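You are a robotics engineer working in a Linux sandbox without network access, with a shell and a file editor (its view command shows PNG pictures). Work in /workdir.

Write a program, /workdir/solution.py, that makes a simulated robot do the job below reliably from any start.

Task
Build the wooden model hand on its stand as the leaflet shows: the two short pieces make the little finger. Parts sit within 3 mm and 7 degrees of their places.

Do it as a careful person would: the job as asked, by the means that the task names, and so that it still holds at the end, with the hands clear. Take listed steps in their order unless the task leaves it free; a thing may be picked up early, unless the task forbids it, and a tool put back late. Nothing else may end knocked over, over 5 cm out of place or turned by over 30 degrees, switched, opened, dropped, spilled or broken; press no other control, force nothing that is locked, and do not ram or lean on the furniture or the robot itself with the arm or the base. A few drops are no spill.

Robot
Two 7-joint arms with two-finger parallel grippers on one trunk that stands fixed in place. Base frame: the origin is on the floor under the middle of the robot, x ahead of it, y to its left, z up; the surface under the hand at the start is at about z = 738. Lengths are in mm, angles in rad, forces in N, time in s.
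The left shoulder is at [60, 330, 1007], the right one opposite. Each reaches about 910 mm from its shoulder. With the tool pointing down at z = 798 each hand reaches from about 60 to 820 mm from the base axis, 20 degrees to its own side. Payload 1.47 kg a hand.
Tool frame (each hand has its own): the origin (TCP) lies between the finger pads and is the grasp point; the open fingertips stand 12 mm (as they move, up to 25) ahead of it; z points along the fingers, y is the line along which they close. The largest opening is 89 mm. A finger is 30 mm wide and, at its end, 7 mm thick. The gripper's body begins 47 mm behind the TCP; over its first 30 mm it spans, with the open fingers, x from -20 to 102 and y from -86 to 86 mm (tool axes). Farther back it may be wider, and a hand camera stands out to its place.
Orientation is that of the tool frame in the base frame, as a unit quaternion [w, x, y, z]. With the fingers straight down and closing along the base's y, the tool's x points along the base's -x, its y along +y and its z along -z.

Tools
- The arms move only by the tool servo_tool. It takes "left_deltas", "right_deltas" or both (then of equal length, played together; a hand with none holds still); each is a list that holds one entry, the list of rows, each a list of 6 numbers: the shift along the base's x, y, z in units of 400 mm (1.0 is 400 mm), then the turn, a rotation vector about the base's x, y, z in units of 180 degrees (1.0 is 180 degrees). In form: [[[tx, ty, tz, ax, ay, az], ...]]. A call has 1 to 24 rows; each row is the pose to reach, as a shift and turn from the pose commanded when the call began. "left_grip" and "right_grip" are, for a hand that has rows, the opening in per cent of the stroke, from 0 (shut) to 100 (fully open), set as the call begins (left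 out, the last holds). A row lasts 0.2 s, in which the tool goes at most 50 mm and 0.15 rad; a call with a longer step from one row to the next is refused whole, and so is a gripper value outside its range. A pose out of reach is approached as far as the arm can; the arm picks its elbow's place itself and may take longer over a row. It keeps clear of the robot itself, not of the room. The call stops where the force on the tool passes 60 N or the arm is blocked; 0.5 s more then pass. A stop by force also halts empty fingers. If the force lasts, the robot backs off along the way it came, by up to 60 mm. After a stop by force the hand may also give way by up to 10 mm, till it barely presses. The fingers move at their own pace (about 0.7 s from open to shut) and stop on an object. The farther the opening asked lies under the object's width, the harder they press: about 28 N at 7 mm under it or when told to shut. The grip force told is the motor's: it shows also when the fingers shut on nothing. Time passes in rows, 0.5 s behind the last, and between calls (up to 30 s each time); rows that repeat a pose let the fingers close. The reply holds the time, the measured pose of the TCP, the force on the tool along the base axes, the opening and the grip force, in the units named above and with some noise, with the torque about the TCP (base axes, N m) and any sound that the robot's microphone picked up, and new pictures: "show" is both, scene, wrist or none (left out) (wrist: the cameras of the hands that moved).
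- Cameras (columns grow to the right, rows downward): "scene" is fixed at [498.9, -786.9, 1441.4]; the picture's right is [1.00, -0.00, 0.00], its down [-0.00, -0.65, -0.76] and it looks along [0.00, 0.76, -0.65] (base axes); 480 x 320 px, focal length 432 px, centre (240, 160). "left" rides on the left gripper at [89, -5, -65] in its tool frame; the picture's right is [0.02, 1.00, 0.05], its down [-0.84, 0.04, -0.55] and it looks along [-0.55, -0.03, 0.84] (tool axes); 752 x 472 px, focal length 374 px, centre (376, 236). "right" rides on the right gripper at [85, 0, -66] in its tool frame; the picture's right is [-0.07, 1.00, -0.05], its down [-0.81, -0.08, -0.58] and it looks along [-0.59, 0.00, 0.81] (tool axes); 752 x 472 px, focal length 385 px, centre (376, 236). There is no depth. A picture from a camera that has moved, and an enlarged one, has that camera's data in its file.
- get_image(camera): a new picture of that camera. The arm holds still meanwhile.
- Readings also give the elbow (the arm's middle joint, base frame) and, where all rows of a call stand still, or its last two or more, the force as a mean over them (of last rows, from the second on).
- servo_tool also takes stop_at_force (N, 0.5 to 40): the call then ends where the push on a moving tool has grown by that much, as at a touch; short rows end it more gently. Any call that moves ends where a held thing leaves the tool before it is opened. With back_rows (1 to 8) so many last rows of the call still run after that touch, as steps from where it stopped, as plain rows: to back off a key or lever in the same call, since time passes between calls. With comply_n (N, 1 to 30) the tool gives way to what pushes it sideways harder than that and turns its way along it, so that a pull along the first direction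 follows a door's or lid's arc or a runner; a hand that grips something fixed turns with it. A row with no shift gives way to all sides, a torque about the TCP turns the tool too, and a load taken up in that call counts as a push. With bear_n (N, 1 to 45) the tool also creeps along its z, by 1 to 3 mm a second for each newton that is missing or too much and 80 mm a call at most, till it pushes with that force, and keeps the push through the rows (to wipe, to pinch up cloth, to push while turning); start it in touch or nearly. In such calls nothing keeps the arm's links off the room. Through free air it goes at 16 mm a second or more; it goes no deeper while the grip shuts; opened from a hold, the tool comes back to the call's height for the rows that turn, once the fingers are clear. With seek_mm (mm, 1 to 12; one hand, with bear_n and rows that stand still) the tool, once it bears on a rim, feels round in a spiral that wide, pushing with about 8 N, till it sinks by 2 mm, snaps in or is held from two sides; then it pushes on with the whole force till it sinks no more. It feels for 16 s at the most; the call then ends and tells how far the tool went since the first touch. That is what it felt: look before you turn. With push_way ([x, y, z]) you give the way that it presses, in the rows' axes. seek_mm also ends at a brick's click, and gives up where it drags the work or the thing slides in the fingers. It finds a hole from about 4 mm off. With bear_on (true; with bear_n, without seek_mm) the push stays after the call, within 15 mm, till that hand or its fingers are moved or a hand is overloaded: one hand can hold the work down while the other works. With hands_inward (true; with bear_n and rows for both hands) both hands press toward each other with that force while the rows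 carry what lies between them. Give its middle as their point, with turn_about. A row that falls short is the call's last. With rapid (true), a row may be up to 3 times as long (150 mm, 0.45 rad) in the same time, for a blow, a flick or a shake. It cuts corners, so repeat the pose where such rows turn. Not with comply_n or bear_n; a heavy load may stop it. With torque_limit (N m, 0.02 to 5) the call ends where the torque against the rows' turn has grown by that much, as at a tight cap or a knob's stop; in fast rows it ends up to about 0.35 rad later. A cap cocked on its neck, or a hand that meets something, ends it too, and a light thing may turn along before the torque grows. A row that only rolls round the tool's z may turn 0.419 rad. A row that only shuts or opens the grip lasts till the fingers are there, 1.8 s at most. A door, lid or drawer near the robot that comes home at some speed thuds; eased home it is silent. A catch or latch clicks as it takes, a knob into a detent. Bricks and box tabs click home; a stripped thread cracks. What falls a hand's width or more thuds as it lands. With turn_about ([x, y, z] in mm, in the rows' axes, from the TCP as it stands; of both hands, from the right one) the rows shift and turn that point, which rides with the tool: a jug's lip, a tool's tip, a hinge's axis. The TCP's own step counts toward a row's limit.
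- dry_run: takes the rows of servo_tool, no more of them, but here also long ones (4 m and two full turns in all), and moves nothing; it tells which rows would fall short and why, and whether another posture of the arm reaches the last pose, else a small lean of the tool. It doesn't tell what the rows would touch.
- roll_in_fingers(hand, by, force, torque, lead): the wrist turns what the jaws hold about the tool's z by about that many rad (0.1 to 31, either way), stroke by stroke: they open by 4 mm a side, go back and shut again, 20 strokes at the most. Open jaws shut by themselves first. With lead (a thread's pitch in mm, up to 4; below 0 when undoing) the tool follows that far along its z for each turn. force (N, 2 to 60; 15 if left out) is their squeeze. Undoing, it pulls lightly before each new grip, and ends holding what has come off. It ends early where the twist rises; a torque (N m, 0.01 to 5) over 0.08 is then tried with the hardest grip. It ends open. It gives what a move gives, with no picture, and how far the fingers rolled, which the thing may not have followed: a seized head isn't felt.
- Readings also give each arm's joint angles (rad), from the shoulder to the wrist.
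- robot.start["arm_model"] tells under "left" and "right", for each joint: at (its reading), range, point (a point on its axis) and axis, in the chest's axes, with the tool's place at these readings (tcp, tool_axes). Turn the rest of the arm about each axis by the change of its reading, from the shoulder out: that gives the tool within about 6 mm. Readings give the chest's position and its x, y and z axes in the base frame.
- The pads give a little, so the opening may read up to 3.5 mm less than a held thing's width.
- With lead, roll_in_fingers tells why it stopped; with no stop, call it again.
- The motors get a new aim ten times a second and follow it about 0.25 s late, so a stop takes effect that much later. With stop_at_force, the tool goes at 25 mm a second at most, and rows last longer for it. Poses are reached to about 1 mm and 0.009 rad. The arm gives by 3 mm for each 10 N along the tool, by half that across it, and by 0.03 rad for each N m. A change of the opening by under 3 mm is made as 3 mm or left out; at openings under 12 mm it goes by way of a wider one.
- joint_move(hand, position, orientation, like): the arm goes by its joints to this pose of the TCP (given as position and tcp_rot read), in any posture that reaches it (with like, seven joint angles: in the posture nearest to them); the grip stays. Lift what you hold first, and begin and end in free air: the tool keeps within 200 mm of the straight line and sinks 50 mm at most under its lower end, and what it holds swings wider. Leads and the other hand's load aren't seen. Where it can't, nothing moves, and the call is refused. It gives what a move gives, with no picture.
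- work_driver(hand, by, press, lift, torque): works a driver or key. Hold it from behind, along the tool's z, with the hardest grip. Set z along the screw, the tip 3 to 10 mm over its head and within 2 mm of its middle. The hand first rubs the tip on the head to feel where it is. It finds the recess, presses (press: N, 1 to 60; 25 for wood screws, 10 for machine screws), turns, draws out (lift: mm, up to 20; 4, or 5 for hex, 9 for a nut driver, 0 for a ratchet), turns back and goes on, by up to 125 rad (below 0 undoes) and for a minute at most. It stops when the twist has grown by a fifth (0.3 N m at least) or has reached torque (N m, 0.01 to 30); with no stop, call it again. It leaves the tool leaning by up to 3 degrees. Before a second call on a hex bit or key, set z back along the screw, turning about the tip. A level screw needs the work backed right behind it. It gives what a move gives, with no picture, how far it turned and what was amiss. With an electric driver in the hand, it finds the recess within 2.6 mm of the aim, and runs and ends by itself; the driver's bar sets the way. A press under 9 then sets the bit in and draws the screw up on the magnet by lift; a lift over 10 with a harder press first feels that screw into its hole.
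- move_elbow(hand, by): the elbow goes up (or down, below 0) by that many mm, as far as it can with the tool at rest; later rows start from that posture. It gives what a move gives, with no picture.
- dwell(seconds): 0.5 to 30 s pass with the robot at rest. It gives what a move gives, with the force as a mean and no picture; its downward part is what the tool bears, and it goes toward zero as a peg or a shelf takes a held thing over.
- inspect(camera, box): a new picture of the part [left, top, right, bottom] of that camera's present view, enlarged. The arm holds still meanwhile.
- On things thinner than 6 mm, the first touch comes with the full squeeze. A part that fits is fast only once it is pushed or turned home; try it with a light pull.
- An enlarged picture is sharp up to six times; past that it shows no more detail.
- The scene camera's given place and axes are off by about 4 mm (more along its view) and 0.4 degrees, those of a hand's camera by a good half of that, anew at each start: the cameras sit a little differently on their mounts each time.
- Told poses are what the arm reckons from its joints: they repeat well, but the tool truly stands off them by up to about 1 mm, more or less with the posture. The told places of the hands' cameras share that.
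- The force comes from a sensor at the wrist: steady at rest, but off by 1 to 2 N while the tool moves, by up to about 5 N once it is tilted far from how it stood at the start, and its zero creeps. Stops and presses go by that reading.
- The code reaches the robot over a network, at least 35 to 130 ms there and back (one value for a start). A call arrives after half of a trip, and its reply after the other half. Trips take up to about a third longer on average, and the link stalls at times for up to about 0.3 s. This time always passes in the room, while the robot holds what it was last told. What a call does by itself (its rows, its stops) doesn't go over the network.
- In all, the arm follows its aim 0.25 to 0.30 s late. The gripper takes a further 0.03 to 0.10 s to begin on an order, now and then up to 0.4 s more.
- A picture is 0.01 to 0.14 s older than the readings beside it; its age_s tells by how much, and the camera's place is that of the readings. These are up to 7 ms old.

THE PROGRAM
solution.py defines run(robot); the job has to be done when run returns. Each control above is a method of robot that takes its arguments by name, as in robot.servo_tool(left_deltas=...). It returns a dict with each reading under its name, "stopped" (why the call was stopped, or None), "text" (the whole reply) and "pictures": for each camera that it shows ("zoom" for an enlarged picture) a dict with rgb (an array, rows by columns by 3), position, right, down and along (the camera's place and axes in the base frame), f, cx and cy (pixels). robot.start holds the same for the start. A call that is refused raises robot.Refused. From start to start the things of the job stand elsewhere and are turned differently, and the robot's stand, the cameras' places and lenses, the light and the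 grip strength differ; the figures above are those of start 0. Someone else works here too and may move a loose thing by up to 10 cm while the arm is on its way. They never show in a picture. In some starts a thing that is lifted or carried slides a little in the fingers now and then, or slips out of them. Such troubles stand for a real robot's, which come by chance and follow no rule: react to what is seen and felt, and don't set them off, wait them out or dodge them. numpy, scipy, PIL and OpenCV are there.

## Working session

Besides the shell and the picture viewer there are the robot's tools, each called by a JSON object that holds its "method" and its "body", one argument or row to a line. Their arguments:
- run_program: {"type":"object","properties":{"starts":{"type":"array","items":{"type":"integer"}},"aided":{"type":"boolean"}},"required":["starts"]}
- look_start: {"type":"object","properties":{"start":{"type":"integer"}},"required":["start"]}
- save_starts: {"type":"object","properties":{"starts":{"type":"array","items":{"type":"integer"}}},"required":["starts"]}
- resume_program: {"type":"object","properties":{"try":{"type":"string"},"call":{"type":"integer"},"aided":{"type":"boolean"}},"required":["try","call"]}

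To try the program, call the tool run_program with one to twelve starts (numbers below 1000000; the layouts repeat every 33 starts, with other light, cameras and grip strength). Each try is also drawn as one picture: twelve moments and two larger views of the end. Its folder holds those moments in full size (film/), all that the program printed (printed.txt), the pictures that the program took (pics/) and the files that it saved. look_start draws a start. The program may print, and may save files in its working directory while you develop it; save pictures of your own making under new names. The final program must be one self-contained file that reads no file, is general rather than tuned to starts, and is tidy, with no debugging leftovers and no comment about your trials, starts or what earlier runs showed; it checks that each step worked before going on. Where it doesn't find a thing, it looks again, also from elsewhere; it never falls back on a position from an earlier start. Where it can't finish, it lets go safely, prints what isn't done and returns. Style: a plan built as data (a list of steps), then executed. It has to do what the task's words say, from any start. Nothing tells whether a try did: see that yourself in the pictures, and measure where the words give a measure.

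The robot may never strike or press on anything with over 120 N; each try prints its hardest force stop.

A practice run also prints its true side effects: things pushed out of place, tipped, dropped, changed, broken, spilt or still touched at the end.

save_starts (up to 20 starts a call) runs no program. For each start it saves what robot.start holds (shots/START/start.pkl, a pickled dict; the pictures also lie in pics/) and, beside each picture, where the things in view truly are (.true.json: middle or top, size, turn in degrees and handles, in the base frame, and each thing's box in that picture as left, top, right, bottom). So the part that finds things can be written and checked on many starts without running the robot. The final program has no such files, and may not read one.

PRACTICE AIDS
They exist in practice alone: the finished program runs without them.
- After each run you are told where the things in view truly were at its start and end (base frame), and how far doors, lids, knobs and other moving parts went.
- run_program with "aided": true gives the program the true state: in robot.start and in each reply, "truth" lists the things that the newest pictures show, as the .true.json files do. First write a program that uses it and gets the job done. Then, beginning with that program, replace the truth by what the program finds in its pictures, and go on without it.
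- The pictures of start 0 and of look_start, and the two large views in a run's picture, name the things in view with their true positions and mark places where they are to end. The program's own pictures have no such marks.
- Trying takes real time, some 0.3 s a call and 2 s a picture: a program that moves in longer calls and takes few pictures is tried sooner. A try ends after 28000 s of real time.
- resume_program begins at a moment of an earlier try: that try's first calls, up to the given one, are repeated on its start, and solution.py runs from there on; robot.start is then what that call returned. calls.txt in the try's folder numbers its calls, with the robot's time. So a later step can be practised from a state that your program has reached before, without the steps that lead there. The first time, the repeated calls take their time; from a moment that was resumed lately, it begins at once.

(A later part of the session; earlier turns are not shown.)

```bash
cd /workdir; for s in 0 33 66 99 1 34 67 31 32; do grep -A17 -E "^--- $s " dev/tab.txt | awk 'NR>1 && /^---/{exit} {print}' | cut -c1-90; done
```

```text
--- 0 12 [369, 131.6, 1072.7] [0, 0, 1, 0] [381.3, -262, 1080.9] [-0.001, 0.001, 1, 0] [ 4
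   long finger joint [393, -69, 762] [20, 20, 50] -94 0 [738, 787] 
   long finger joint [473, 99, 762] [20, 20, 50] 154 0 [738, 787] 
   long finger joint [637, -52, 762] [20, 20, 50] 53 0 [738, 787] 
   long fingertip [478, -163, 764] [18, 18, 52] -6 0 [738, 790] 
   long fingertip [585, 16, 776] [18, 18, 52] -32 0 [750, 802] 
   long fingertip [585, 161, 764] [18, 18, 52] 152 0 [738, 790] 
   peg board [516, 6, 748] [117, 224, 20] -69 0 [737, 758] 
   short finger joint [466, -107, 756] [17, 17, 37] 127 0 [738, 775] 
   short fingertip [431, 66, 757] [16, 16, 38] -150 0 [738, 776] 
   thick thumb [536, -39, 780] [24, 24, 60] 70 0 [750, 810] 
   wooden palm [710, -268, 788] [109, 35, 101] 46 0 [738, 838] 
   wrist stand [641, -176, 770] [117, 117, 66] 92 0 [737, 803] 
--- 33 13 [434.6, 158.8, 992.5] [0, 0, 1, 0] [393.6, -242.7, 1045.1] [0, 0, 1, 0] [ 399.2 
   grooved post [736, -408, 820] [24, 24, 155] -64 0 [742, 897] 
   long finger joint [393, -69, 762] [20, 20, 50] -94 0 [738, 787] 
   long finger joint [473, 99, 762] [20, 20, 50] 154 0 [738, 787] 
   long finger joint [637, -52, 762] [20, 20, 50] 53 0 [738, 787] 
   long fingertip [478, -163, 764] [18, 18, 52] -6 0 [738, 790] 
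   long fingertip [585, 16, 776] [18, 18, 52] -32 0 [750, 802] 
   long fingertip [585, 161, 764] [18, 18, 52] 152 0 [738, 790] 
   peg board [516, 6, 748] [117, 224, 20] -69 0 [737, 758] 
   short finger joint [466, -107, 756] [17, 17, 37] 127 0 [738, 775] 
   short fingertip [431, 66, 757] [16, 16, 38] -150 0 [738, 776] 
   thick thumb [536, -39, 780] [24, 24, 60] 70 0 [750, 810] 
   wooden palm [710, -268, 788] [109, 35, 101] 46 0 [738, 838] 
   wrist stand [641, -176, 770] [117, 117, 66] 92 0 [737, 803] 
--- 66 14 [443.9, 131.6, 1025.4] [0, 0.001, 1, 0] [463.5, -227.7, 1062.4] [0, 0.002, 1, 0.
   grooved post [736, -408, 820] [24, 24, 155] -64 0 [742, 897] 
   grooved post [792, -380, 820] [24, 24, 155] -64 0 [742, 897] 
   long finger joint [393, -69, 762] [20, 20, 50] -94 0 [738, 787] 
   long finger joint [473, 99, 762] [20, 20, 50] 154 0 [738, 787] 
   long finger joint [637, -52, 762] [20, 20, 50] 53 0 [738, 787] 
   long fingertip [478, -163, 764] [18, 18, 52] -6 0 [738, 790] 
   long fingertip [585, 16, 776] [18, 18, 52] -32 0 [750, 802] 
   long fingertip [585, 161, 764] [18, 18, 52] 152 0 [738, 790] 
   peg board [516, 6, 748] [117, 224, 20] -69 0 [737, 758] 
   short finger joint [466, -107, 756] [17, 17, 37] 127 0 [738, 775] 
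   short fingertip [431, 66, 757] [16, 16, 38] -150 0 [738, 776] 
   thick thumb [536, -39, 780] [24, 24, 60] 70 0 [750, 810] 
   wooden palm [710, -268, 788] [109, 35, 101] 46 0 [738, 838] 
   wrist stand [641, -176, 770] [117, 117, 66] 92 0 [737, 803] 
--- 99 13 [368.5, 133.1, 1092.2] [0, 0, 1, 0] [420.3, -295.2, 1058.1] [-0.001, 0, 1, -0.00
   grooved post [736, -408, 820] [24, 24, 155] -64 0 [742, 897] 
   long finger joint [393, -69, 762] [20, 20, 50] -94 0 [738, 787] 
   long finger joint [473, 99, 762] [20, 20, 50] 154 0 [738, 787] 
   long finger joint [637, -52, 762] [20, 20, 50] 53 0 [738, 787] 
   long fingertip [478, -163, 764] [18, 18, 52] -6 0 [738, 790] 
   long fingertip [585, 16, 776] [18, 18, 52] -32 0 [750, 802] 
   long fingertip [585, 161, 764] [18, 18, 52] 152 0 [738, 790] 
   peg board [516, 6, 748] [117, 224, 20] -69 0 [737, 758] 
   short finger joint [466, -107, 756] [17, 17, 37] 127 0 [738, 775] 
   short fingertip [431, 66, 757] [16, 16, 38] -150 0 [738, 776] 
   thick thumb [536, -39, 780] [24, 24, 60] 70 0 [750, 810] 
   wooden palm [710, -268, 788] [109, 35, 101] 46 0 [738, 838] 
   wrist stand [641, -176, 770] [117, 117, 66] 92 0 [737, 803] 
--- 1 13 [378.3, 101.2, 1085.4] [0, 0, 1, 0] [426.6, -248.4, 1073.4] [0.001, 0.001, 1, 0] 
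   grooved post [772, -322, 818] [24, 24, 155] -82 0 [740, 895] 
   long finger joint [446, -55, 761] [20, 20, 50] 114 0 [735, 786] 
   long finger joint [455, 181, 761] [20, 20, 50] 26 0 [735, 786] 
   long finger joint [641, -185, 761] [20, 20, 50] -13 0 [735, 786] 
   long fingertip [612, 256, 762] [18, 18, 52] -70 0 [735, 788] 
   long fingertip [647, 87, 762] [18, 18, 52] 178 0 [735, 788] 
   long fingertip [738, -139, 762] [18, 18, 52] -29 0 [735, 788] 
   peg board [527, 101, 746] [117, 225, 20] -54 0 [735, 756] 
   short finger joint [526, -2, 754] [17, 17, 37] 14 0 [735, 773] 
   short fingertip [487, 204, 755] [16, 16, 38] -9 0 [735, 774] 
   thick thumb [739, 9, 765] [25, 25, 60] -178 0 [735, 795] 
   wooden palm [808, -209, 786] [109, 35, 101] -64 0 [735, 837] 
   wrist stand [583, -74, 769] [117, 117, 66] 137 0 [736, 802] 
--- 34 12 [433.1, 162.6, 1056.4] [0, 0.001, 1, 0] [420, -194.9, 1081] [0, 0.001, 1, 0] [ 7
   long finger joint [446, -55, 761] [20, 20, 50] 114 0 [735, 786] 
   long finger joint [455, 181, 761] [20, 20, 50] 26 0 [735, 786] 
   long finger joint [641, -185, 761] [20, 20, 50] -13 0 [735, 786] 
   long fingertip [612, 256, 762] [18, 18, 52] -70 0 [735, 788] 
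   long fingertip [647, 87, 762] [18, 18, 52] 178 0 [735, 788] 
   long fingertip [738, -139, 762] [18, 18, 52] -29 0 [735, 788] 
   peg board [527, 101, 746] [117, 225, 20] -54 0 [735, 756] 
   short finger joint [526, -2, 754] [17, 17, 37] 14 0 [735, 773] 
   short fingertip [487, 204, 755] [16, 16, 38] -9 0 [735, 774] 
   thick thumb [739, 9, 765] [25, 25, 60] -178 0 [735, 795] 
   wooden palm [808, -209, 786] [109, 35, 101] -64 0 [735, 837] 
   wrist stand [583, -74, 769] [117, 117, 66] 137 0 [736, 802] 
--- 67 14 [519.6, 224.5, 988] [0, 0.001, 1, 0] [426.7, -179.5, 1016.1] [-0.001, 0.002, 1, 
   grooved post [772, -322, 818] [24, 24, 155] -82 0 [740, 895] 
   leaflet [867, 141, 859] [392, 180, 248] -62 0 [735, 983] 
   long finger joint [446, -55, 761] [20, 20, 50] 114 0 [735, 786] 
   long finger joint [455, 181, 761] [20, 20, 50] 26 0 [735, 786] 
   long finger joint [641, -185, 761] [20, 20, 50] -13 0 [735, 786] 
   long fingertip [612, 256, 762] [18, 18, 52] -70 0 [735, 788] 
   long fingertip [647, 87, 762] [18, 18, 52] 178 0 [735, 788] 
   long fingertip [738, -139, 762] [18, 18, 52] -29 0 [735, 788] 
   peg board [527, 101, 746] [117, 225, 20] -54 0 [735, 756] 
   short finger joint [526, -2, 754] [17, 17, 37] 14 0 [735, 773] 
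   short fingertip [487, 204, 755] [16, 16, 38] -9 0 [735, 774] 
   thick thumb [739, 9, 765] [25, 25, 60] -178 0 [735, 795] 
   wooden palm [808, -209, 786] [109, 35, 101] -64 0 [735, 837] 
   wrist stand [583, -74, 769] [117, 117, 66] 137 0 [736, 802] 
--- 31 14 [389, 508.9, 1076] [0, 0.001, 1, 0] [462.9, -2.2, 999.1] [0, 0, 1, 0] [1023.9 -3
   door lever [437, 919, 1018] None None None None {'handles': [[368, 872, 1019]], 'moves'
   light switch rocker [755, 654, 1190] None None None None {'handles': [[755, 655, 1170]]
   long finger joint [514, 166, 762] [20, 20, 50] 58 0 [737, 787] 
   long finger joint [536, 224, 762] [20, 20, 50] -44 0 [737, 787] 
   long finger joint [698, 255, 762] [20, 20, 50] 57 0 [737, 787] 
   long fingertip [420, 381, 763] [18, 18, 52] -74 0 [737, 790] 
   long fingertip [550, 88, 763] [18, 18, 52] -6 0 [737, 790] 
   long fingertip [735, 199, 763] [18, 18, 52] 122 0 [737, 790] 
   peg board [470, 324, 747] [117, 225, 20] -32 0 [737, 758] 
   short finger joint [511, 476, 756] [17, 17, 37] -115 0 [737, 775] 
   short fingertip [643, 63, 757] [16, 16, 38] 82 0 [737, 776] 
   thick thumb [542, 329, 780] [25, 25, 60] -154 0 [750, 810] 
   wooden palm [858, 142, 788] [109, 35, 101] 53 0 [737, 839] 
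   wrist stand [367, 166, 770] [117, 117, 66] -137 0 [737, 803] 
--- 32 16 [465.9, 209.1, 998.4] [0.001, 0, 1, 0] [410.7, -214.1, 1044.4] [0, 0.001, 1, -0.
   grooved post [450, -341, 823] [24, 24, 155] -156 0 [745, 900] 
   grooved post [475, -397, 823] [24, 24, 155] -156 0 [745, 900] 
   long finger joint [419, 126, 763] [18, 18, 46] 151 0 [740, 786] 
   long finger joint [443, -43, 763] [18, 18, 46] 119 0 [740, 786] 
   long finger joint [605, 173, 763] [18, 18, 46] -94 0 [740, 786] 
   long fingertip [378, -99, 764] [17, 17, 48] 32 0 [740, 788] 
   long fingertip [503, 89, 776] [17, 17, 48] -170 0 [752, 800] 
   long fingertip [545, 34, 776] [17, 17, 48] 161 0 [752, 800] 
   peep sight [335, -377, 763] [27, 17, 45] -60 0 [740, 785] 
   peg board [572, 40, 750] [108, 207, 19] -113 0 [740, 759] 
   post holder [475, -397, 751] [56, 176, 21] -156 0 [740, 761] 
   short finger joint [540, 187, 757] [16, 16, 34] 8 0 [740, 775] 
   short fingertip [584, 54, 770] [15, 15, 35] 124 0 [752, 787] 
   thick thumb [578, -249, 768] [23, 23, 55] 54 0 [740, 795] 
   wooden palm [368, -216, 787] [101, 32, 93] 93 0 [740, 834] 
   wrist stand [591, -113, 771] [108, 108, 61] -160 0 [740, 801] 
```

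```bash
cd /workdir; grep -E "^---|leaflet" dev/tab.txt | grep -B1 leaflet | cut -c1-80 | grep -v "^--$" | paste - - | cut -c1-8,80-; cat > dev/base.py <<'E'
import numpy as np, cv2, pickle, json
from scipy.spatial.transform import Rotation as Rot

def quat_R(q): return Rot.from_quat([q[1],q[2],q[3],q[0]]).as_matrix()
def Rz(a): c,s=np.cos(a),np.sin(a); return np.array([[c,-s,0],[s,c,0],[0,0,1.]])
def Ry(a): c,s=np.cos(a),np.sin(a); return np.array([[c,0,s],[0,1,0],[-s,0,c]])
DOWN=np.diag([-1.,1,-1])
def down(yaw,pitch=0):
    return Rz(yaw)@Ry(-pitch)@DOWN
class Bot:
    def __init__(s,robot):
        s.r=robot; s.last=robot.start; s.n=0
        s.truth=list(robot.start.get('truth',[]))
        s.cam={}
        for h in('left','right'):
            if h in robot.start['pictures']:
                p=robot.start['pictures'][h]; P,R=s.pose(h)
                s.cam[h]=(R.T@(p['position']-P),R.T@np.array([p['right'],p['down'],p['along']]).T,p['f'])
    def pose(s,h): return np.array(s.last[h+'_position'],float),quat_R(s.last[h+'_tcp_rot'])
    def goto(s,h,p,R=None,step=45,**kw):
        p0,R0=s.pose(h)
        if R is None: R=R0
        d=np.array(p)-p0; w=Rot.from_matrix(R@R0.T).as_rotvec()
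        n=int(max(1,np.ceil(np.linalg.norm(d)/step),np.ceil(np.linalg.norm(w)/0.14)))
        rows=[[*(d*k/n/400),*(w*k/n/np.pi)] for k in range(1,n+1)]
        rows=[[float(x) for x in r] for r in rows]
        if 'grip' in kw: kw[h+'_grip']=kw.pop('grip')
        s.last=s.r.servo_tool(**{h+'_deltas':[rows]},**kw)
        p1,R1=s.pose(h)
        print('goto',h,np.round(p,1),'err',np.round(p1-p,1),np.round(Rot.from_matrix(R1@R.T).as_rotvec(),3),'F',s.last[h+'_ft_force'],'op',s.last[h+'_opening'],s.last[h+'_grip_force'],s.last['stopped'],'t',s.last['time'])
        return s.last
    def proj(s,h,X):
        P,R=s.pose(h); c,A,f=s.cam[h]
        v=(R@A).T@(np.array(X)-P-R@c)
        return np.array([376+f*v[0]/v[2],236+f*v[1]/v[2]]),f/v[2]
    def zoom(s,h,X,half,name):
        uv,k=s.proj(h,X); r=half*k
        box=[int(max(0,uv[0]-r)),int(max(0,uv[1]-r)),int(min(752,uv[0]+r)),int(min(472,uv[1]+r))]
        o=s.r.inspect(camera=h,box=box)
        pic=o['pictures']['zoom']; print(name,box,pic['rgb'].shape,{k:v for k,v in pic.items() if k!='rgb'})
        s.save(name,pic,h,o); return pic
    def save(s,name,pic,h,o):
        pickle.dump(dict(pic=pic,pose=s.pose(h),truth=o.get('truth')),open(name+'.pkl','wb'))
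    def view(s,h,X,yaw,pitch,dist):
        R=down(yaw,pitch); c,A,f=s.cam[h]
        ray=A@np.array([0,-0.2,1]); ray/=np.linalg.norm(ray)
        return s.goto(h,np.array(X)-R@(c+dist*ray),R)
    def find(s,name): return [t for t in s.truth if t['name']==name]
E
cat > dev/e1.py <<'E'
def run(robot):
    b=Bot(robot)
    print([k for k in robot.start]); print(robot.start['truth'][:2])
    st=b.find('wrist stand')[0]; pa=b.find('wooden palm')[0]
    b.goto('left',[300,400,1075])
    b.goto('right',[600,-150,1050],down(0.4,0.3))
    o=robot.get_image(camera='right'); print(o['text']); b.save('leaf',o['pictures']['right'],'right',o)
    o=robot.inspect(camera='right',box=[150,50,600,350]); print(o['text'])
    o=robot.inspect(camera='scene',box=[300,20,480,140]); print(o['text'])
    o=robot.inspect(camera='scene',box=[300,120,480,250]); print(o['text'])
    for i,(yaw,pitch) in enumerate([(0,0),(0.8,0.3),(-0.8,0.3),(0,-0.4)]):
        b.view('right',pa['centre'],yaw,pitch,270)
        b.zoom('right',pa['centre'],75,'palm%d'%i)
        b.view('right',st['centre'],yaw,pitch,290)
        b.zoom('right',st['centre'],65,'stand%d'%i)
E
cat dev/base.py dev/e1.py > solution.py
```

```text
--- 4 16 	   leaflet [815, 83, 856] [392, 180, 247] -61 0 [732, 980] 
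--- 7 150	   leaflet [783, 265, 862] [391, 179, 247] -34 0 [738, 986] 
--- 8 16,	   leaflet [809, 134, 876] [416, 191, 263] -54 0 [745, 1008] 
--- 9 13-	   leaflet [571, 683, 867] [428, 196, 270] -10 0 [732, 1002] 
--- 13 1 	   leaflet [855, 94, 883] [436, 200, 275] -57 0 [745, 1020] 
--- 14 10	   leaflet [848, 31, 878] [423, 194, 267] -62 0 [745, 1012] 
--- 16 18	   leaflet [767, 339, 871] [400, 183, 252] -31 0 [745, 998] 
--- 18 1 	   leaflet [805, 32, 865] [412, 189, 260] -47 0 [735, 995] 
--- 20 15	   leaflet [813, 360, 858] [405, 186, 256] -36 0 [730, 986] 
--- 21 10	   leaflet [697, 341, 878] [445, 204, 281] -33 0 [737, 1019] 
--- 23 11	   leaflet [776, 236, 868] [412, 189, 260] -51 0 [738, 998] 
--- 27 1 	   leaflet [743, 462, 883] [426, 196, 269] -29 0 [749, 1018] 
--- 30 10	   leaflet [752, 2, 867] [410, 188, 259] -77 0 [737, 996] 
--- 67 1 	   leaflet [867, 141, 859] [392, 180, 248] -62 0 [735, 983] 
```

{"method": "run_program", "body": {
  "starts": [0],
  "aided": true
}}

```text
start 0: the program ran to its end; ended at 20 s after 22 calls; force stops 0; side effects: none; picture: runs/004_start0/film.png
truly, at the start (base frame, mm): wrist stand middle [641.0, -176.0, 770.0], turned 92.0 degrees; wooden palm middle [710.0, -268.0, 788.0], turned 46.0 degrees; long finger joint middle [393.0, -69.0, 762.0], turned -94.0 degrees; long fingertip middle [478.0, -163.0, 764.0], turned -6.0 degrees; long finger joint middle [473.0, 99.0, 762.0], turned 154.0 degrees; long fingertip middle [585.0, 161.0, 764.0], turned 152.0 degrees; long finger joint middle [637.0, -52.0, 762.0], turned 53.0 degrees; long fingertip middle [585.0, 16.0, 776.0], turned -32.0 degrees; short finger joint middle [466.0, -107.0, 756.0], turned 127.0 degrees; short fingertip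 middle [431.0, 66.0, 757.0], turned -150.0 degrees; thick thumb middle [536.0, -39.0, 780.0], turned 70.0 degrees; peg board middle [516.0, 6.0, 748.0], turned -69.0 degrees
truly, at the end (base frame, mm): wrist stand middle [641.0, -176.0, 770.0], turned 92.0 degrees; wooden palm middle [710.0, -268.0, 788.0], turned 46.0 degrees; long finger joint middle [393.0, -69.0, 762.0], turned -94.0 degrees; long fingertip middle [478.0, -163.0, 764.0], turned -6.0 degrees; long finger joint middle [473.0, 99.0, 762.0], turned 154.0 degrees; long fingertip middle [585.0, 161.0, 764.0], turned 152.0 degrees; long finger joint middle [637.0, -52.0, 762.0], turned 53.0 degrees; long fingertip middle [585.0, 16.0, 776.0], turned -32.0 degrees; short finger joint middle [466.0, -107.0, 756.0], turned 127.0 degrees; short fingertip middle [431.0, 66.0, 757.0], turned -150.0 degrees; thick thumb middle [536.0, -39.0, 780.0], turned 70.0 degrees; grooved post middle [792.0, -380.0, 820.0], turned -64.0 degrees; grooved post middle [736.0, -408.0, 820.0], turned -64.0 degrees; sight stem middle [848.0, -353.0, 769.0], turned -64.0 degrees; post holder middle [792.0, -380.0, 748.0], turned -64.0 degrees; leaflet middle [862.0, -29.0, 874.0], turned -66.0 degrees
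([ 0.8064, -0.0807,  0.5858]), 'along': array([ 0.5879,  0.0035, -0.8088]), 'f': 1032.7, 'cx': 377.3, 'cy': 445.2, 'age_s': 0.028}
goto right [ 658.1 -329.   951.2] err [-9.3 26.4  2.6] [-0.022  0.051 -0.145] F [-0.2, -0.2, 0.1] op 88.7 0.1 None t 10.2
palm1 [239, 50, 459, 270] (472, 752, 3) {'position': array([ 571.4, -362.4,  996.8]), 'right': array([-0.5645,  0.8213,  0.0832]), 'down': array([0.5666, 0.3122, 0.7625]), 'along': array([ 0.6003,  0.4776, -0.6416]), 'f': 826.2, 'cx': 433.9, 'cy': 399.1, 'age_s': 0.028}
goto right [ 580.  -246.9  948.1] err [ 0.4 -1.  -0.6] [-0.002  0.003  0.002] F [-0.1, -0.4, 0.0] op 88.7 0.1 None t 12.0
stand1 [289, 72, 465, 248] (472, 752, 3) {'position': array([ 510.7, -319.2,  985.8]), 'right': array([-0.6827,  0.7275,  0.0688]), 'down': array([0.4786, 0.3739, 0.7944]), 'along': array([ 0.5522,  0.5752, -0.6035]), 'f': 1032.7, 'cx': 373.3, 'cy': 439.8, 'age_s': 0.04}
goto right [ 650.5 -214.3  951.2] err [-0.   0.1  0.6] [-0.002 -0.002 -0.002] F [-0.1, 0.1, 0.2] op 88.7 0.0 None t 15.2
palm2 [267, 48, 485, 266] (472, 752, 3) {'position': array([ 581.1, -142.3,  989.1]), 'right': array([0.7481, 0.6601, 0.0686]), 'down': array([ 0.3563, -0.4866,  0.7976]), 'along': array([ 0.5599, -0.5723, -0.5992]), 'f': 833.8, 'cx': 376.0, 'cy': 407.0, 'age_s': 0.025}
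goto right [ 572.  -113.   948.1] err [ 0.2 -0.1  0.1] [-0.002 -0.002  0.   ] F [-0.1, 0.0, -0.1] op 88.7 0.0 None t 16.5
stand2 [287, 69, 463, 245] (472, 752, 3) {'position': array([502.3, -40.5, 985.4]), 'right': array([0.747 , 0.6614, 0.0688]), 'down': array([ 0.3558, -0.485 ,  0.7989]), 'along': array([ 0.5617, -0.5722, -0.5975]), 'f': 1032.7, 'cx': 378.7, 'cy': 447.9, 'age_s': 0.031}
goto right [ 754.  -273.3  964.3] err [-61.5  54.1  -6.1] [-0.089 -0.219 -0.255] F [-0.3, 0.5, 0.0] op 88.7 0.1 None t 18.6
palm3 [219, 105, 433, 319] (472, 752, 3) {'position': array([ 624.1, -195.7, 1037.5]), 'right': array([ 0.3297,  0.9439, -0.0202]), 'down': array([ 0.8496, -0.2872,  0.4425]), 'along': array([ 0.4119, -0.163 , -0.8965]), 'f': 849.3, 'cx': 486.3, 'cy': 288.9, 'age_s': 0.047}
goto right [ 684.4 -181.6  966.3] err [  8.4 -38.1  -7.8] [-0.091 -0.221 -0.256] F [-0.2, 0.2, 0.0] op 88.7 0.0 None t 19.5
stand3 [320, 0, 526, 163] (472, 752, 3) {'position': array([ 624.3, -195.8, 1037.5]), 'right': array([ 0.3305,  0.9436, -0.0206]), 'down': array([ 0.849 , -0.2876,  0.4433]), 'along': array([ 0.4124, -0.164 , -0.8961]), 'f': 1115.1, 'cx': 239.9, 'cy': 683.4, 'age_s': 0.042}
```

```bash
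cd /workdir; ls runs/004_start0 runs/004_start0/pics; head -c 5000 runs/004_start0/printed.txt
```

```text
runs/004_start0:
calls.txt
film
film.png
leaf.pkl
palm0.pkl
palm1.pkl
palm2.pkl
palm3.pkl
pics
printed.txt
solution.py
stand0.pkl
stand1.pkl
stand2.pkl
stand3.pkl

runs/004_start0/pics:
000_left.json
000_left.png
000_right.json
000_right.png
000_scene.json
000_scene.png
003_right.json
003_right.png
004_zoom.json
004_zoom.png
005_zoom.json
005_zoom.png
006_zoom.json
006_zoom.png
009_zoom.json
009_zoom.png
011_zoom.json
011_zoom.png
013_zoom.json
013_zoom.png
016_zoom.json
016_zoom.png
018_zoom.json
018_zoom.png
020_zoom.json
020_zoom.png
023_zoom.json
023_zoom.png
025_zoom.json
025_zoom.png
['stopped', 'text', 'time', 'left_position', 'left_tcp_rot', 'left_ft_force', 'left_moment', 'left_opening', 'left_grip_force', 'left_joint angles', 'left_elbow', 'right_position', 'right_tcp_rot', 'right_ft_force', 'right_moment', 'right_opening', 'right_grip_force', 'right_joint angles', 'right_elbow', 'chest position', 'chest axes', 'truth', 'pictures', 'arm_model']
[{'name': 'wrist stand', 'centre': [641.0, -176.0, 770.0], 'size': [117.0, 117.0, 66.0], 'yaw': 92.0, 'tilt': 0, 'foot_top_z': [737.0, 803.0]}, {'name': 'wooden palm', 'centre': [710.0, -268.0, 788.0], 'size': [109.0, 35.0, 101.0], 'yaw': 46.0, 'tilt': 0, 'foot_top_z': [738.0, 838.0]}]
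goto left [ 300  400 1075] err [-0.3  0.9 -0.6] [-0.002  0.     0.   ] F [-0.4, 0.3, -0.1] op 88.7 0.0 None t 2.2
goto right [ 600 -150 1050] err [ 0.4 -0.3  0.3] [-0.001  0.001 -0.001] F [-0.3, 0.3, 0.1] op 88.7 0.1 None t 4.4
taken
1.57 times; it has an f, cx and cy of its own
2.67 times; it has an f, cx and cy of its own
2.46 times; it has an f, cx and cy of its own
goto right [ 681.9 -273.3  967.5] err [-0.1  0.5 -0.5] [0.    0.    0.002] F [0.1, -0.3, 0.3] op 88.7 0.0 None t 6.1
palm0 [265, 50, 484, 268] (472, 752, 3) {'position': array([ 597.5, -272.4, 1032.8]), 'right': array([0.0678, 0.9966, 0.048 ]), 'down': array([ 0.8065, -0.083 ,  0.5854]), 'along': array([ 0.5873, -0.001 , -0.8094]), 'f': 833.8, 'cx': 379.2, 'cy': 402.7, 'age_s': 0.048}
goto right [ 604.5 -181.6  967.7] err [-0.3 -0.2  0.6] [ 0.    -0.002  0.002] F [-0.1, 0.3, 0.2] op 88.7 0.1 None t 7.5
stand0 [288, 70, 463, 246] (472, 752, 3) {'position': array([ 519.7, -181.5, 1033.7]), 'right': array([0.0632, 0.9967, 0.0502]), 'down': array([ 0.8064, -0.0807,  0.5858]), 'along': array([ 0.5879,  0.0035, -0.8088]), 'f': 1032.7, 'cx': 377.3, 'cy': 445.2, 'age_s': 0.028}
goto right [ 658.1 -329.   951.2] err [-9.3 26.4  2.6] [-0.022  0.051 -0.145] F [-0.2, -0.2, 0.1] op 88.7 0.1 None t 10.2
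palm1 [239, 50, 459, 270] (472, 752, 3) {'position': array([ 571.4, -362.4,  996.8]), 'right': array([-0.5645,  0.8213,  0.0832]), 'down': array([0.5666, 0.3122, 0.7625]), 'along': array([ 0.6003,  0.4776, -0.6416]), 'f': 826.2, 'cx': 433.9, 'cy': 399.1, 'age_s': 0.028}
goto right [ 580.  -246.9  948.1] err [ 0.4 -1.  -0.6] [-0.002  0.003  0.002] F [-0.1, -0.4, 0.0] op 88.7 0.1 None t 12.0
stand1 [289, 72, 465, 248] (472, 752, 3) {'position': array([ 510.7, -319.2,  985.8]), 'right': array([-0.6827,  0.7275,  0.0688]), 'down': array([0.4786, 0.3739, 0.7944]), 'along': array([ 0.5522,  0.5752, -0.6035]), 'f': 1032.7, 'cx': 373.3, 'cy': 439.8, 'age_s': 0.04}
goto right [ 650.5 -214.3  951.2] err [-0.   0.1  0.6] [-0.002 -0.002 -0.002] F [-0.1, 0.1, 0.2] op 88.7 0.0 None t 15.2
palm2 [267, 48, 485, 266] (472, 752, 3) {'position': array([ 581.1, -142.3,  989.1]), 'right': array([0.7481, 0.6601, 0.0686]), 'down': array([ 0.3563, -0.4866,  0.7976]), 'along': array([ 0.5599, -0.5723, -0.5992]), 'f': 833.8, 'cx': 376.0, 'cy': 407.0, 'age_s': 0.025}
goto right [ 572.  -113.   948.1] err [ 0.2 -0.1  0.1] [-0.002 -0.002  0.   ] F [-0.1, 0.0, -0.1] op 88.7 0.0 None t 16.5
stand2 [287, 69, 463, 245] (472, 752, 3) {'position': array([502.3, -40.5, 985.4]), 'right': array([0.747 , 0.6614, 0.0688]), 'down': array([ 0.3558, -0.485 ,  0.7989]), 'along': array([ 0.5617, -0.5722, -0.5975]), 'f': 1032.7, 'cx': 378.7, 'cy': 447.9, 'age_s': 0.031}
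goto right [ 754.  -273.3  964.3] err [-61.5  54.1  -6.1] [-0.089 -0.219 -0.255] F [-0.3, 0.5, 0.0] op 88.7 0.1 None t 18.6
palm3 [219, 105, 433, 319] (472, 752, 3) {'position': array([ 624.1, -195.7, 1037.5]), 'right': array([ 0.3297,  0.9439, -0.0202]), 'down': array([ 0.8496, -0.2872,  0.4425]), 'along': array([ 0.4119, -0.163 , -0.8965]), 'f': 849.3, 'cx': 486.3, 'cy': 288.9, 'age_s': 0.047}
goto right [ 684.4 -181.6  966.3] err [  8.4 -38.1  -7.8] [-0.091 -0.221 -0.256] F [-0.2, 0.2, 0.0] op 88.7 0.0 None t 19.5
stand3 [320, 0, 526, 163] (472, 752, 3) {'position': array([ 624.3, -195.8, 1037.5]), 'right': array([ 0.3305,  0.9436, -0.0206]), 'down': array([ 0.849 , -0.2876,  0.4433]), 'along': array([ 0.4124, -0.164 , -0.8961]), 'f': 1115.1, 'cx': 239.9, 'cy': 683.4, 'age_s': 0.042}
```

View /workdir/runs/004_start0/film.png

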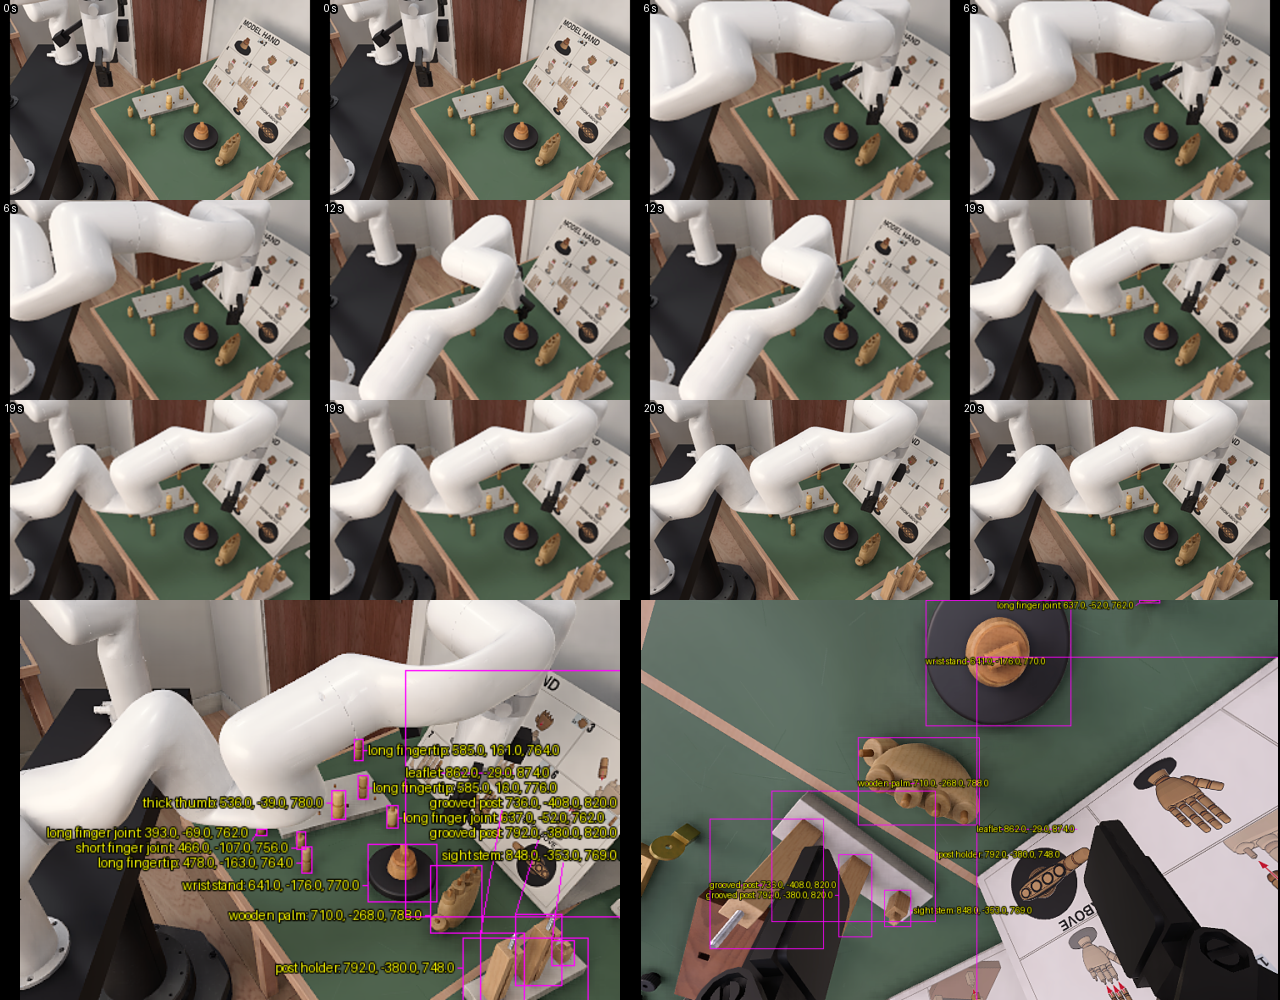

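```bash
cd /workdir; cat > dev/sheet.py <<'E'
import cv2,numpy as np,sys
def sheet(files,out='/workdir/dev/sheet.png',cols=3,w=500,rot=True,crop=None):
    ims=[]
    for f in files:
        im=cv2.imread(f) if isinstance(f,str) else f
        if crop: im=im[crop[1]:crop[3],crop[0]:crop[2]]
        if rot: im=im[::-1,::-1]
        im=cv2.resize(im,(w,int(round(im.shape[0]*w/im.shape[1]))),interpolation=cv2.INTER_AREA if im.shape[1]>w else cv2.INTER_CUBIC); ims.append(im)
    h=max(i.shape[0] for i in ims)
    ims=[cv2.copyMakeBorder(i,0,h-i.shape[0],0,0,cv2.BORDER_CONSTANT) for i in ims]
    while len(ims)%cols: ims.append(ims[0]*0)
    cv2.imwrite(out,np.vstack([np.hstack(ims[i:i+cols]) for i in range(0,len(ims),cols)]))
if __name__=='__main__':
    sheet(sys.argv[3:],cols=int(sys.argv[1]),w=int(sys.argv[2]))
E
cd runs/004_start0/pics; python3 /workdir/dev/sheet.py 2 752 003_right.png 004_zoom.png; cp /workdir/dev/sheet.png /workdir/dev/sheet2.png;  python3 /workdir/dev/sheet.py 3 600 009_zoom.png 013_zoom.png 018_zoom.png 023_zoom.png 016_zoom.png 020_zoom.png; head -30 ../calls.txt
```

```text
1 2.2 s servo_tool
2 4.4 s servo_tool
3 4.5 s get_image
4 4.6 s inspect
5 4.7 s inspect
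6 4.7 s inspect
7 6.1 s servo_tool
8 6.2 s inspect
9 7.5 s servo_tool
10 7.6 s inspect
11 10.2 s servo_tool
12 10.3 s inspect
13 12.0 s servo_tool
14 12.1 s inspect
15 15.2 s servo_tool
16 15.3 s inspect
17 16.5 s servo_tool
18 16.6 s inspect
19 18.6 s servo_tool
20 18.7 s inspect
21 19.5 s servo_tool
22 19.6 s inspect
```

View /workdir/dev/sheet2.png

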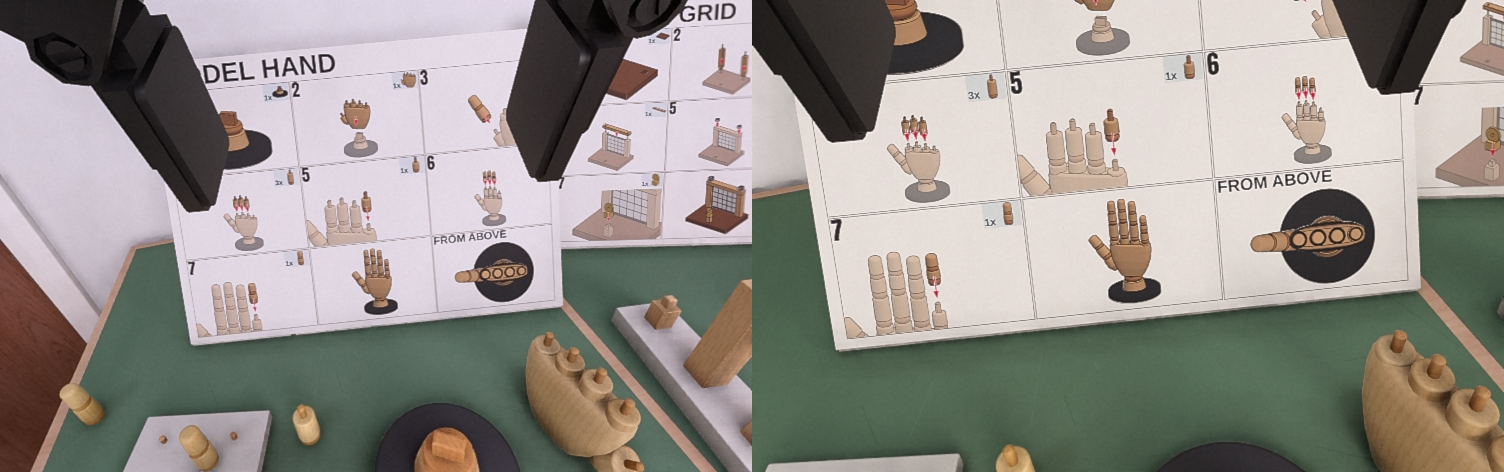

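View /workdir/dev/sheet.png

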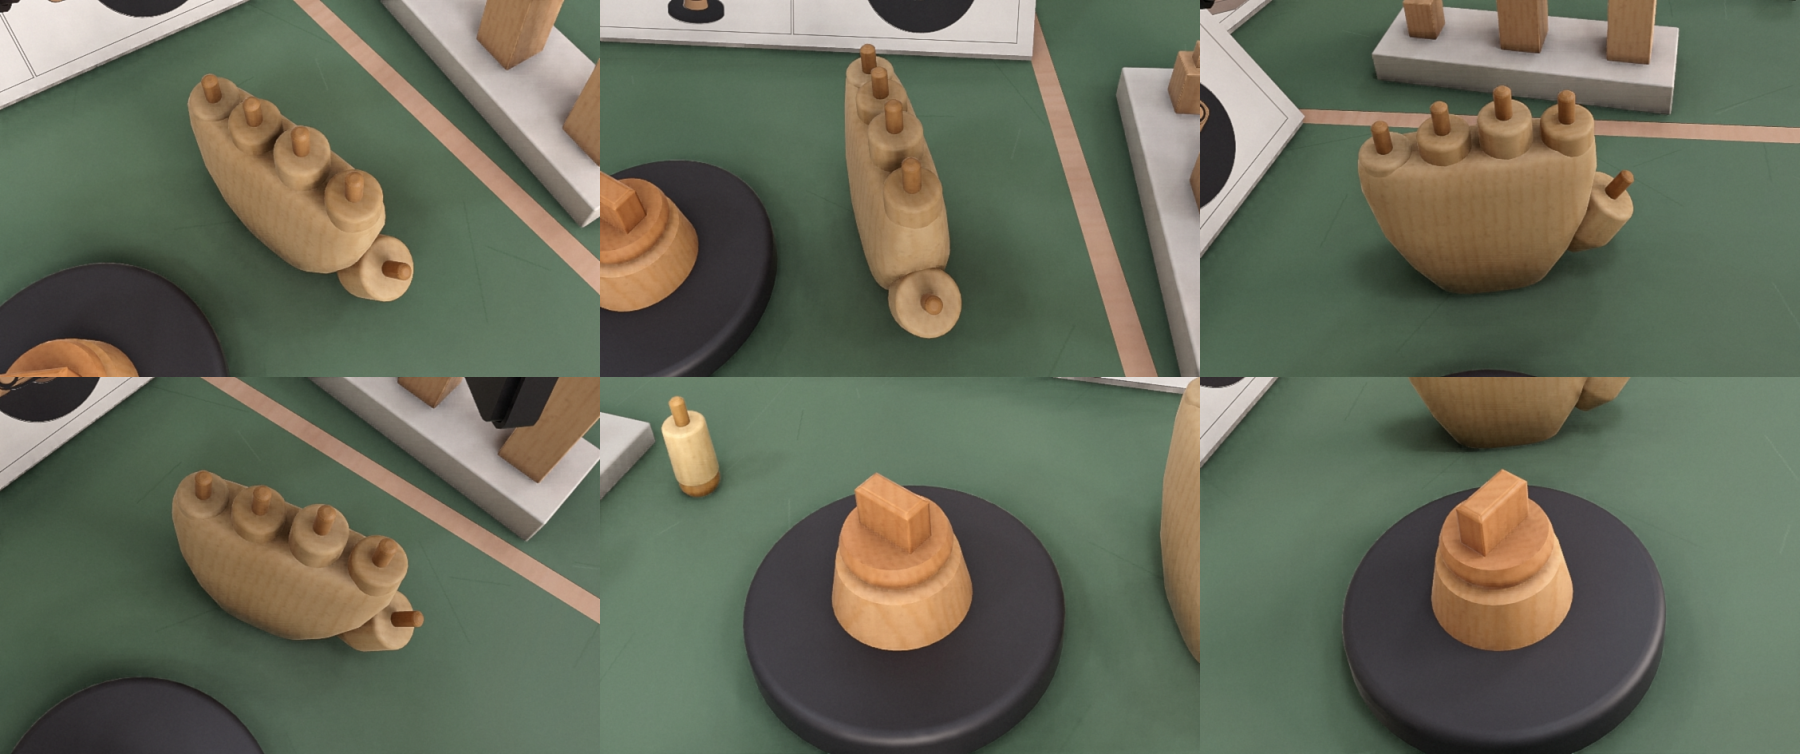

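```bash
cd /workdir; cat >> dev/base.py <<'E'

def tool(az,pitch=0,roll=0):
    """tool x (camera side) toward azimuth az; tool z leans toward az by pitch"""
    return Rz(az)@Ry(-pitch)@np.diag([1.,-1,-1])@Rz(roll)
def R_quat(R):
    q=Rot.from_matrix(R).as_quat(); return [float(q[3]),*map(float,q[:3])]
def jm(b,h,p,R,like=None):
    kw={} if like is None else dict(like=like)
    try: b.last=b.r.joint_move(hand=h,position=[float(x) for x in p],orientation=R_quat(R),**kw)
    except b.r.Refused as e: print('refused',e); return
    print('jm',h,b.last[h+'_position'],b.last[h+'_joint angles'],b.last[h+'_elbow'],b.last['stopped'],b.last['time'])
def camat(b,h,X,R,dist,v=-0.2):
    c,A,f=b.cam[h]; ray=A@np.array([0,v,1]); ray/=np.linalg.norm(ray)
    return np.array(X)-R@(c+dist*ray)
E
cat > dev/e2.py <<'E'
def run(robot):
    b=Bot(robot)
    H=np.array([400,-100,1000.])
    # left camera looks level toward -y
    RL=tool(np.pi/2,-np.radians(45))
    RL=tool(-np.pi/2+0.2,np.radians(55),np.pi-0.0)
    jm(b,'right',H,tool(0.2),[0.6,0,0,1.7,0,1.5,0])
    RL=tool(-np.pi/2+0.2,np.radians(66),np.pi)
    jm(b,'left',camat(b,'left',H+[0,0,50],RL,330),RL)
    o=robot.dry_run(right_deltas=[[[0.5,0,0,0,0,0],[1,0,0,0,0,0],[1.2,0,0,0,0,0],[0,0,0,0,0,0.9]]]); print({k:v for k,v in o.items()})
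    o=robot.dry_run(right_deltas=[[[0.2,0,0,0,0,0]]]); print({k:v for k,v in o.items()})
    b.zoom('left',H+[20,0,80],150,'g_side_100')
    b.goto('right',H,grip=22); b.goto('right',H)
    b.zoom('left',H+[20,0,40],80,'g_side_22')
    b.goto('right',H,tool(0.2-np.pi/2))
    b.zoom('left',H+[0,0,40],80,'g_front_22')
    b.goto('right',H,grip=50); b.goto('right',H)
    b.zoom('left',H+[0,0,40],80,'g_front_50')
    b.goto('right',H,grip=100); b.goto('right',H)
    b.zoom('left',H+[0,0,40],80,'g_front_100')
    b.goto('right',H,tool(0.2)); b.goto('right',H,tool(0.2+np.pi/2))
    b.zoom('left',H+[0,0,80],150,'g_back_100')
    b.goto('right',H,tool(0.2))
    for nm,i in [('long finger joint',0),('long fingertip',0),('short finger joint',0),('thick thumb',0),('short fingertip',0)]:
        t=b.find(nm)[i]; c=np.array(t['centre']); top=t['foot_top_z'][1]
        b.goto('left',camat(b,'left',H+[0,0,-30],RL,450),RL)
        z=top+24-(22 if 'joint' in nm else 18)
        b.goto('right',[c[0],c[1],900],tool(0.2),grip=50)
        b.goto('right',[c[0],c[1],z],stop_at_force=10)
        o=b.goto('right',[c[0],c[1],z],grip=0); o=b.goto('right',[c[0],c[1],z]); print(o['text'])
        b.goto('right',[c[0],c[1],z+25],step=5)
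        b.goto('right',[c[0],c[1],900])
        b.goto('right',H)
        X=H+[0,0,c[2]-z]
        b.goto('left',camat(b,'left',X,RL,250),RL)
        b.zoom('left',X,42,nm.replace(' ','_')+'_side')
        b.zoom('right',X,42,nm.replace(' ','_')+'_own')
        R2=Rot.from_rotvec(0.6*np.array([np.cos(0.2),np.sin(0.2),0])).as_matrix()@tool(0.2)
        b.goto('right',H,R2)
        b.zoom('left',H+R2[:,2]*(z-c[2]),42,nm.replace(' ','_')+'_under')
        b.goto('right',H,tool(0.2))
        b.goto('left',camat(b,'left',H+[0,0,-30],RL,450),RL)
        b.goto('right',[c[0],c[1],900]); b.goto('right',[c[0],c[1],z+20])
        o=b.goto('right',[c[0],c[1],z-3],step=3,stop_at_force=5); print(o['text'])
        b.goto('right',b.pose('right')[0],grip=50)
        b.goto('right',[c[0],c[1],900])
E
cat dev/base.py dev/e2.py > solution.py
```

```text
(no output)
```

{"method": "run_program", "body": {
  "starts": [0],
  "aided": true
}}

```text
start 0: the program ran to its end; ended at 164 s after 120 calls; force stops 0; side effects: none; picture: runs/005_start0/film.png
truly, at the start (base frame, mm): wrist stand middle [641.0, -176.0, 770.0], turned 92.0 degrees; wooden palm middle [710.0, -268.0, 788.0], turned 46.0 degrees; long finger joint middle [393.0, -69.0, 762.0], turned -94.0 degrees; long fingertip middle [478.0, -163.0, 764.0], turned -6.0 degrees; long finger joint middle [473.0, 99.0, 762.0], turned 154.0 degrees; long fingertip middle [585.0, 161.0, 764.0], turned 152.0 degrees; long finger joint middle [637.0, -52.0, 762.0], turned 53.0 degrees; long fingertip middle [585.0, 16.0, 776.0], turned -32.0 degrees; short finger joint middle [466.0, -107.0, 756.0], turned 127.0 degrees; short fingertip middle [431.0, 66.0, 757.0], turned -150.0 degrees; thick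 thumb middle [536.0, -39.0, 780.0], turned 70.0 degrees; peg board middle [516.0, 6.0, 748.0], turned -69.0 degrees
truly, at the end (base frame, mm): wrist stand middle [641.0, -176.0, 770.0], turned 92.0 degrees; wooden palm middle [710.0, -268.0, 788.0], turned 46.0 degrees; long finger joint middle [393.0, -69.0, 762.0], turned -94.0 degrees; long fingertip middle [478.0, -162.0, 764.0], turned -5.0 degrees; long finger joint middle [473.0, 99.0, 762.0], turned 154.0 degrees; long fingertip middle [585.0, 161.0, 764.0], turned 152.0 degrees; long finger joint middle [637.0, -52.0, 762.0], turned 53.0 degrees; long fingertip middle [585.0, 16.0, 776.0], turned -32.0 degrees; short finger joint middle [466.0, -107.0, 756.0], turned 126.0 degrees; short fingertip middle [431.0, 66.0, 757.0], turned -150.0 degrees; thick thumb middle [536.0, -38.0, 780.0], turned 70.0 degrees; peg board middle [516.0, 6.0, 748.0], turned -69.0 degrees; leaflet middle [862.0, -29.0, 874.0], turned -66.0 degrees
ay([ 482.8,  -83. , 1065.8]), 'right': array([ 0.1347, -0.9895,  0.0528]), 'down': array([-0.8096, -0.0793,  0.5815]), 'along': array([-0.5712, -0.121 , -0.8118]), 'f': 693.7, 'cx': 374.2, 'cy': 151.3, 'age_s': 0.042}
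goto right [ 400. -100. 1000.] err [ 0.   0.2 -0.1] [0.004 0.001 0.001] F [-1.0, -0.1, -0.5] op 14.3 28.5 None t 153.2
short_fingertip_under [308, 99, 443, 235] (472, 752, 3) {'position': array([360.5, 146.1, 983.3]), 'right': array([ 0.9869,  0.1562, -0.0404]), 'down': array([0.0142, 0.1654, 0.9861]), 'along': array([ 0.1607, -0.9737,  0.161 ]), 'f': 1297.1, 'cx': 377.7, 'cy': 475.5, 'age_s': 0.026}
goto right [ 400. -100. 1000.] err [ 0.8  0.2 -0.2] [-0.006  0.001 -0.004] F [-0.3, 0.1, -0.5] op 14.3 28.2 None t 154.9
goto left [ 353.4  251.2 1039.9] err [-0.   0.2  0.1] [-0.002  0.     0.001] F [-1.5, 0.5, -0.6] op 88.7 0.0 None t 156.5
goto right [431.  66. 900.] err [-0.2  1.1  0.8] [ 0.    -0.002  0.   ] F [-0.3, 0.2, 0.3] op 14.3 28.0 None t 158.0
goto right [431.  66. 802.] err [-0.6 -1.  -0.2] [0. 0. 0.] F [-0.2, 0.2, 0.1] op 14.3 28.0 None t 159.2
goto right [431.  66. 779.] err [ 0.8 -0.3  2.6] [0. 0. 0.] F [-0.3, 0.0, 0.1] op 14.3 27.9 stopped in row 8 (right hand): the force on the tool changed by as much as was asked; the commanded pose now lies on the row's line, as far along as the tool got t 161.8
time: 161.8
left_position: [353.1, 251.8, 1040.1]
left_tcp_rot: [0.421, 0.531, 0.649, -0.346]
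left_ft_force: [-1.3, 0.2, -0.7]
left_moment: [-0.1, -0.09, 0.16]
left_opening: 88.7
left_grip_force: 0.1
left_joint angles: [-0.134, -0.613, -0.33, 2.677, 0.939, 1.454, 1.066]
left_elbow: [-68.9, 330.1, 1275.0]
right_position: [431.8, 65.7, 781.6]
right_tcp_rot: [0.002, 0.995, 0.099, 0.0]
right_ft_force: [-0.3, 0.0, 0.1]
right_moment: [-0.02, -0.06, 0.01]
right_opening: 14.3
right_grip_force: 27.9
right_joint angles: [0.593, 0.513, 0.239, 1.932, -0.183, 0.719, 0.744]
right_elbow: [209.0, -214.0, 1236.9]
right joints allow a turn about the tool's z of: [3.142, -4.363]
chest position: [-0.0, -0.0, 1007.1]
chest axes: [[1.0, 0.0, 0.0], [0.0, 1.0, 0.0], [0.0, 0.0, 1.0]]
stopped in row 8 (right hand): the force on the tool changed by as much as was asked; the commanded pose now lies on the row's line, as far along as the tool got
goto right [431.8  65.7 781.6] err [0. 0. 0.] [0. 0. 0.] F [-0.2, 0.1, -0.3] op 44.0 0.0 None t 163.0
goto right [431.  66. 900.] err [-0.9 -0.4 -0.4] [-0.     0.002 -0.   ] F [-0.2, 0.1, -0.4] op 44.0 0.2 None t 164.2
```

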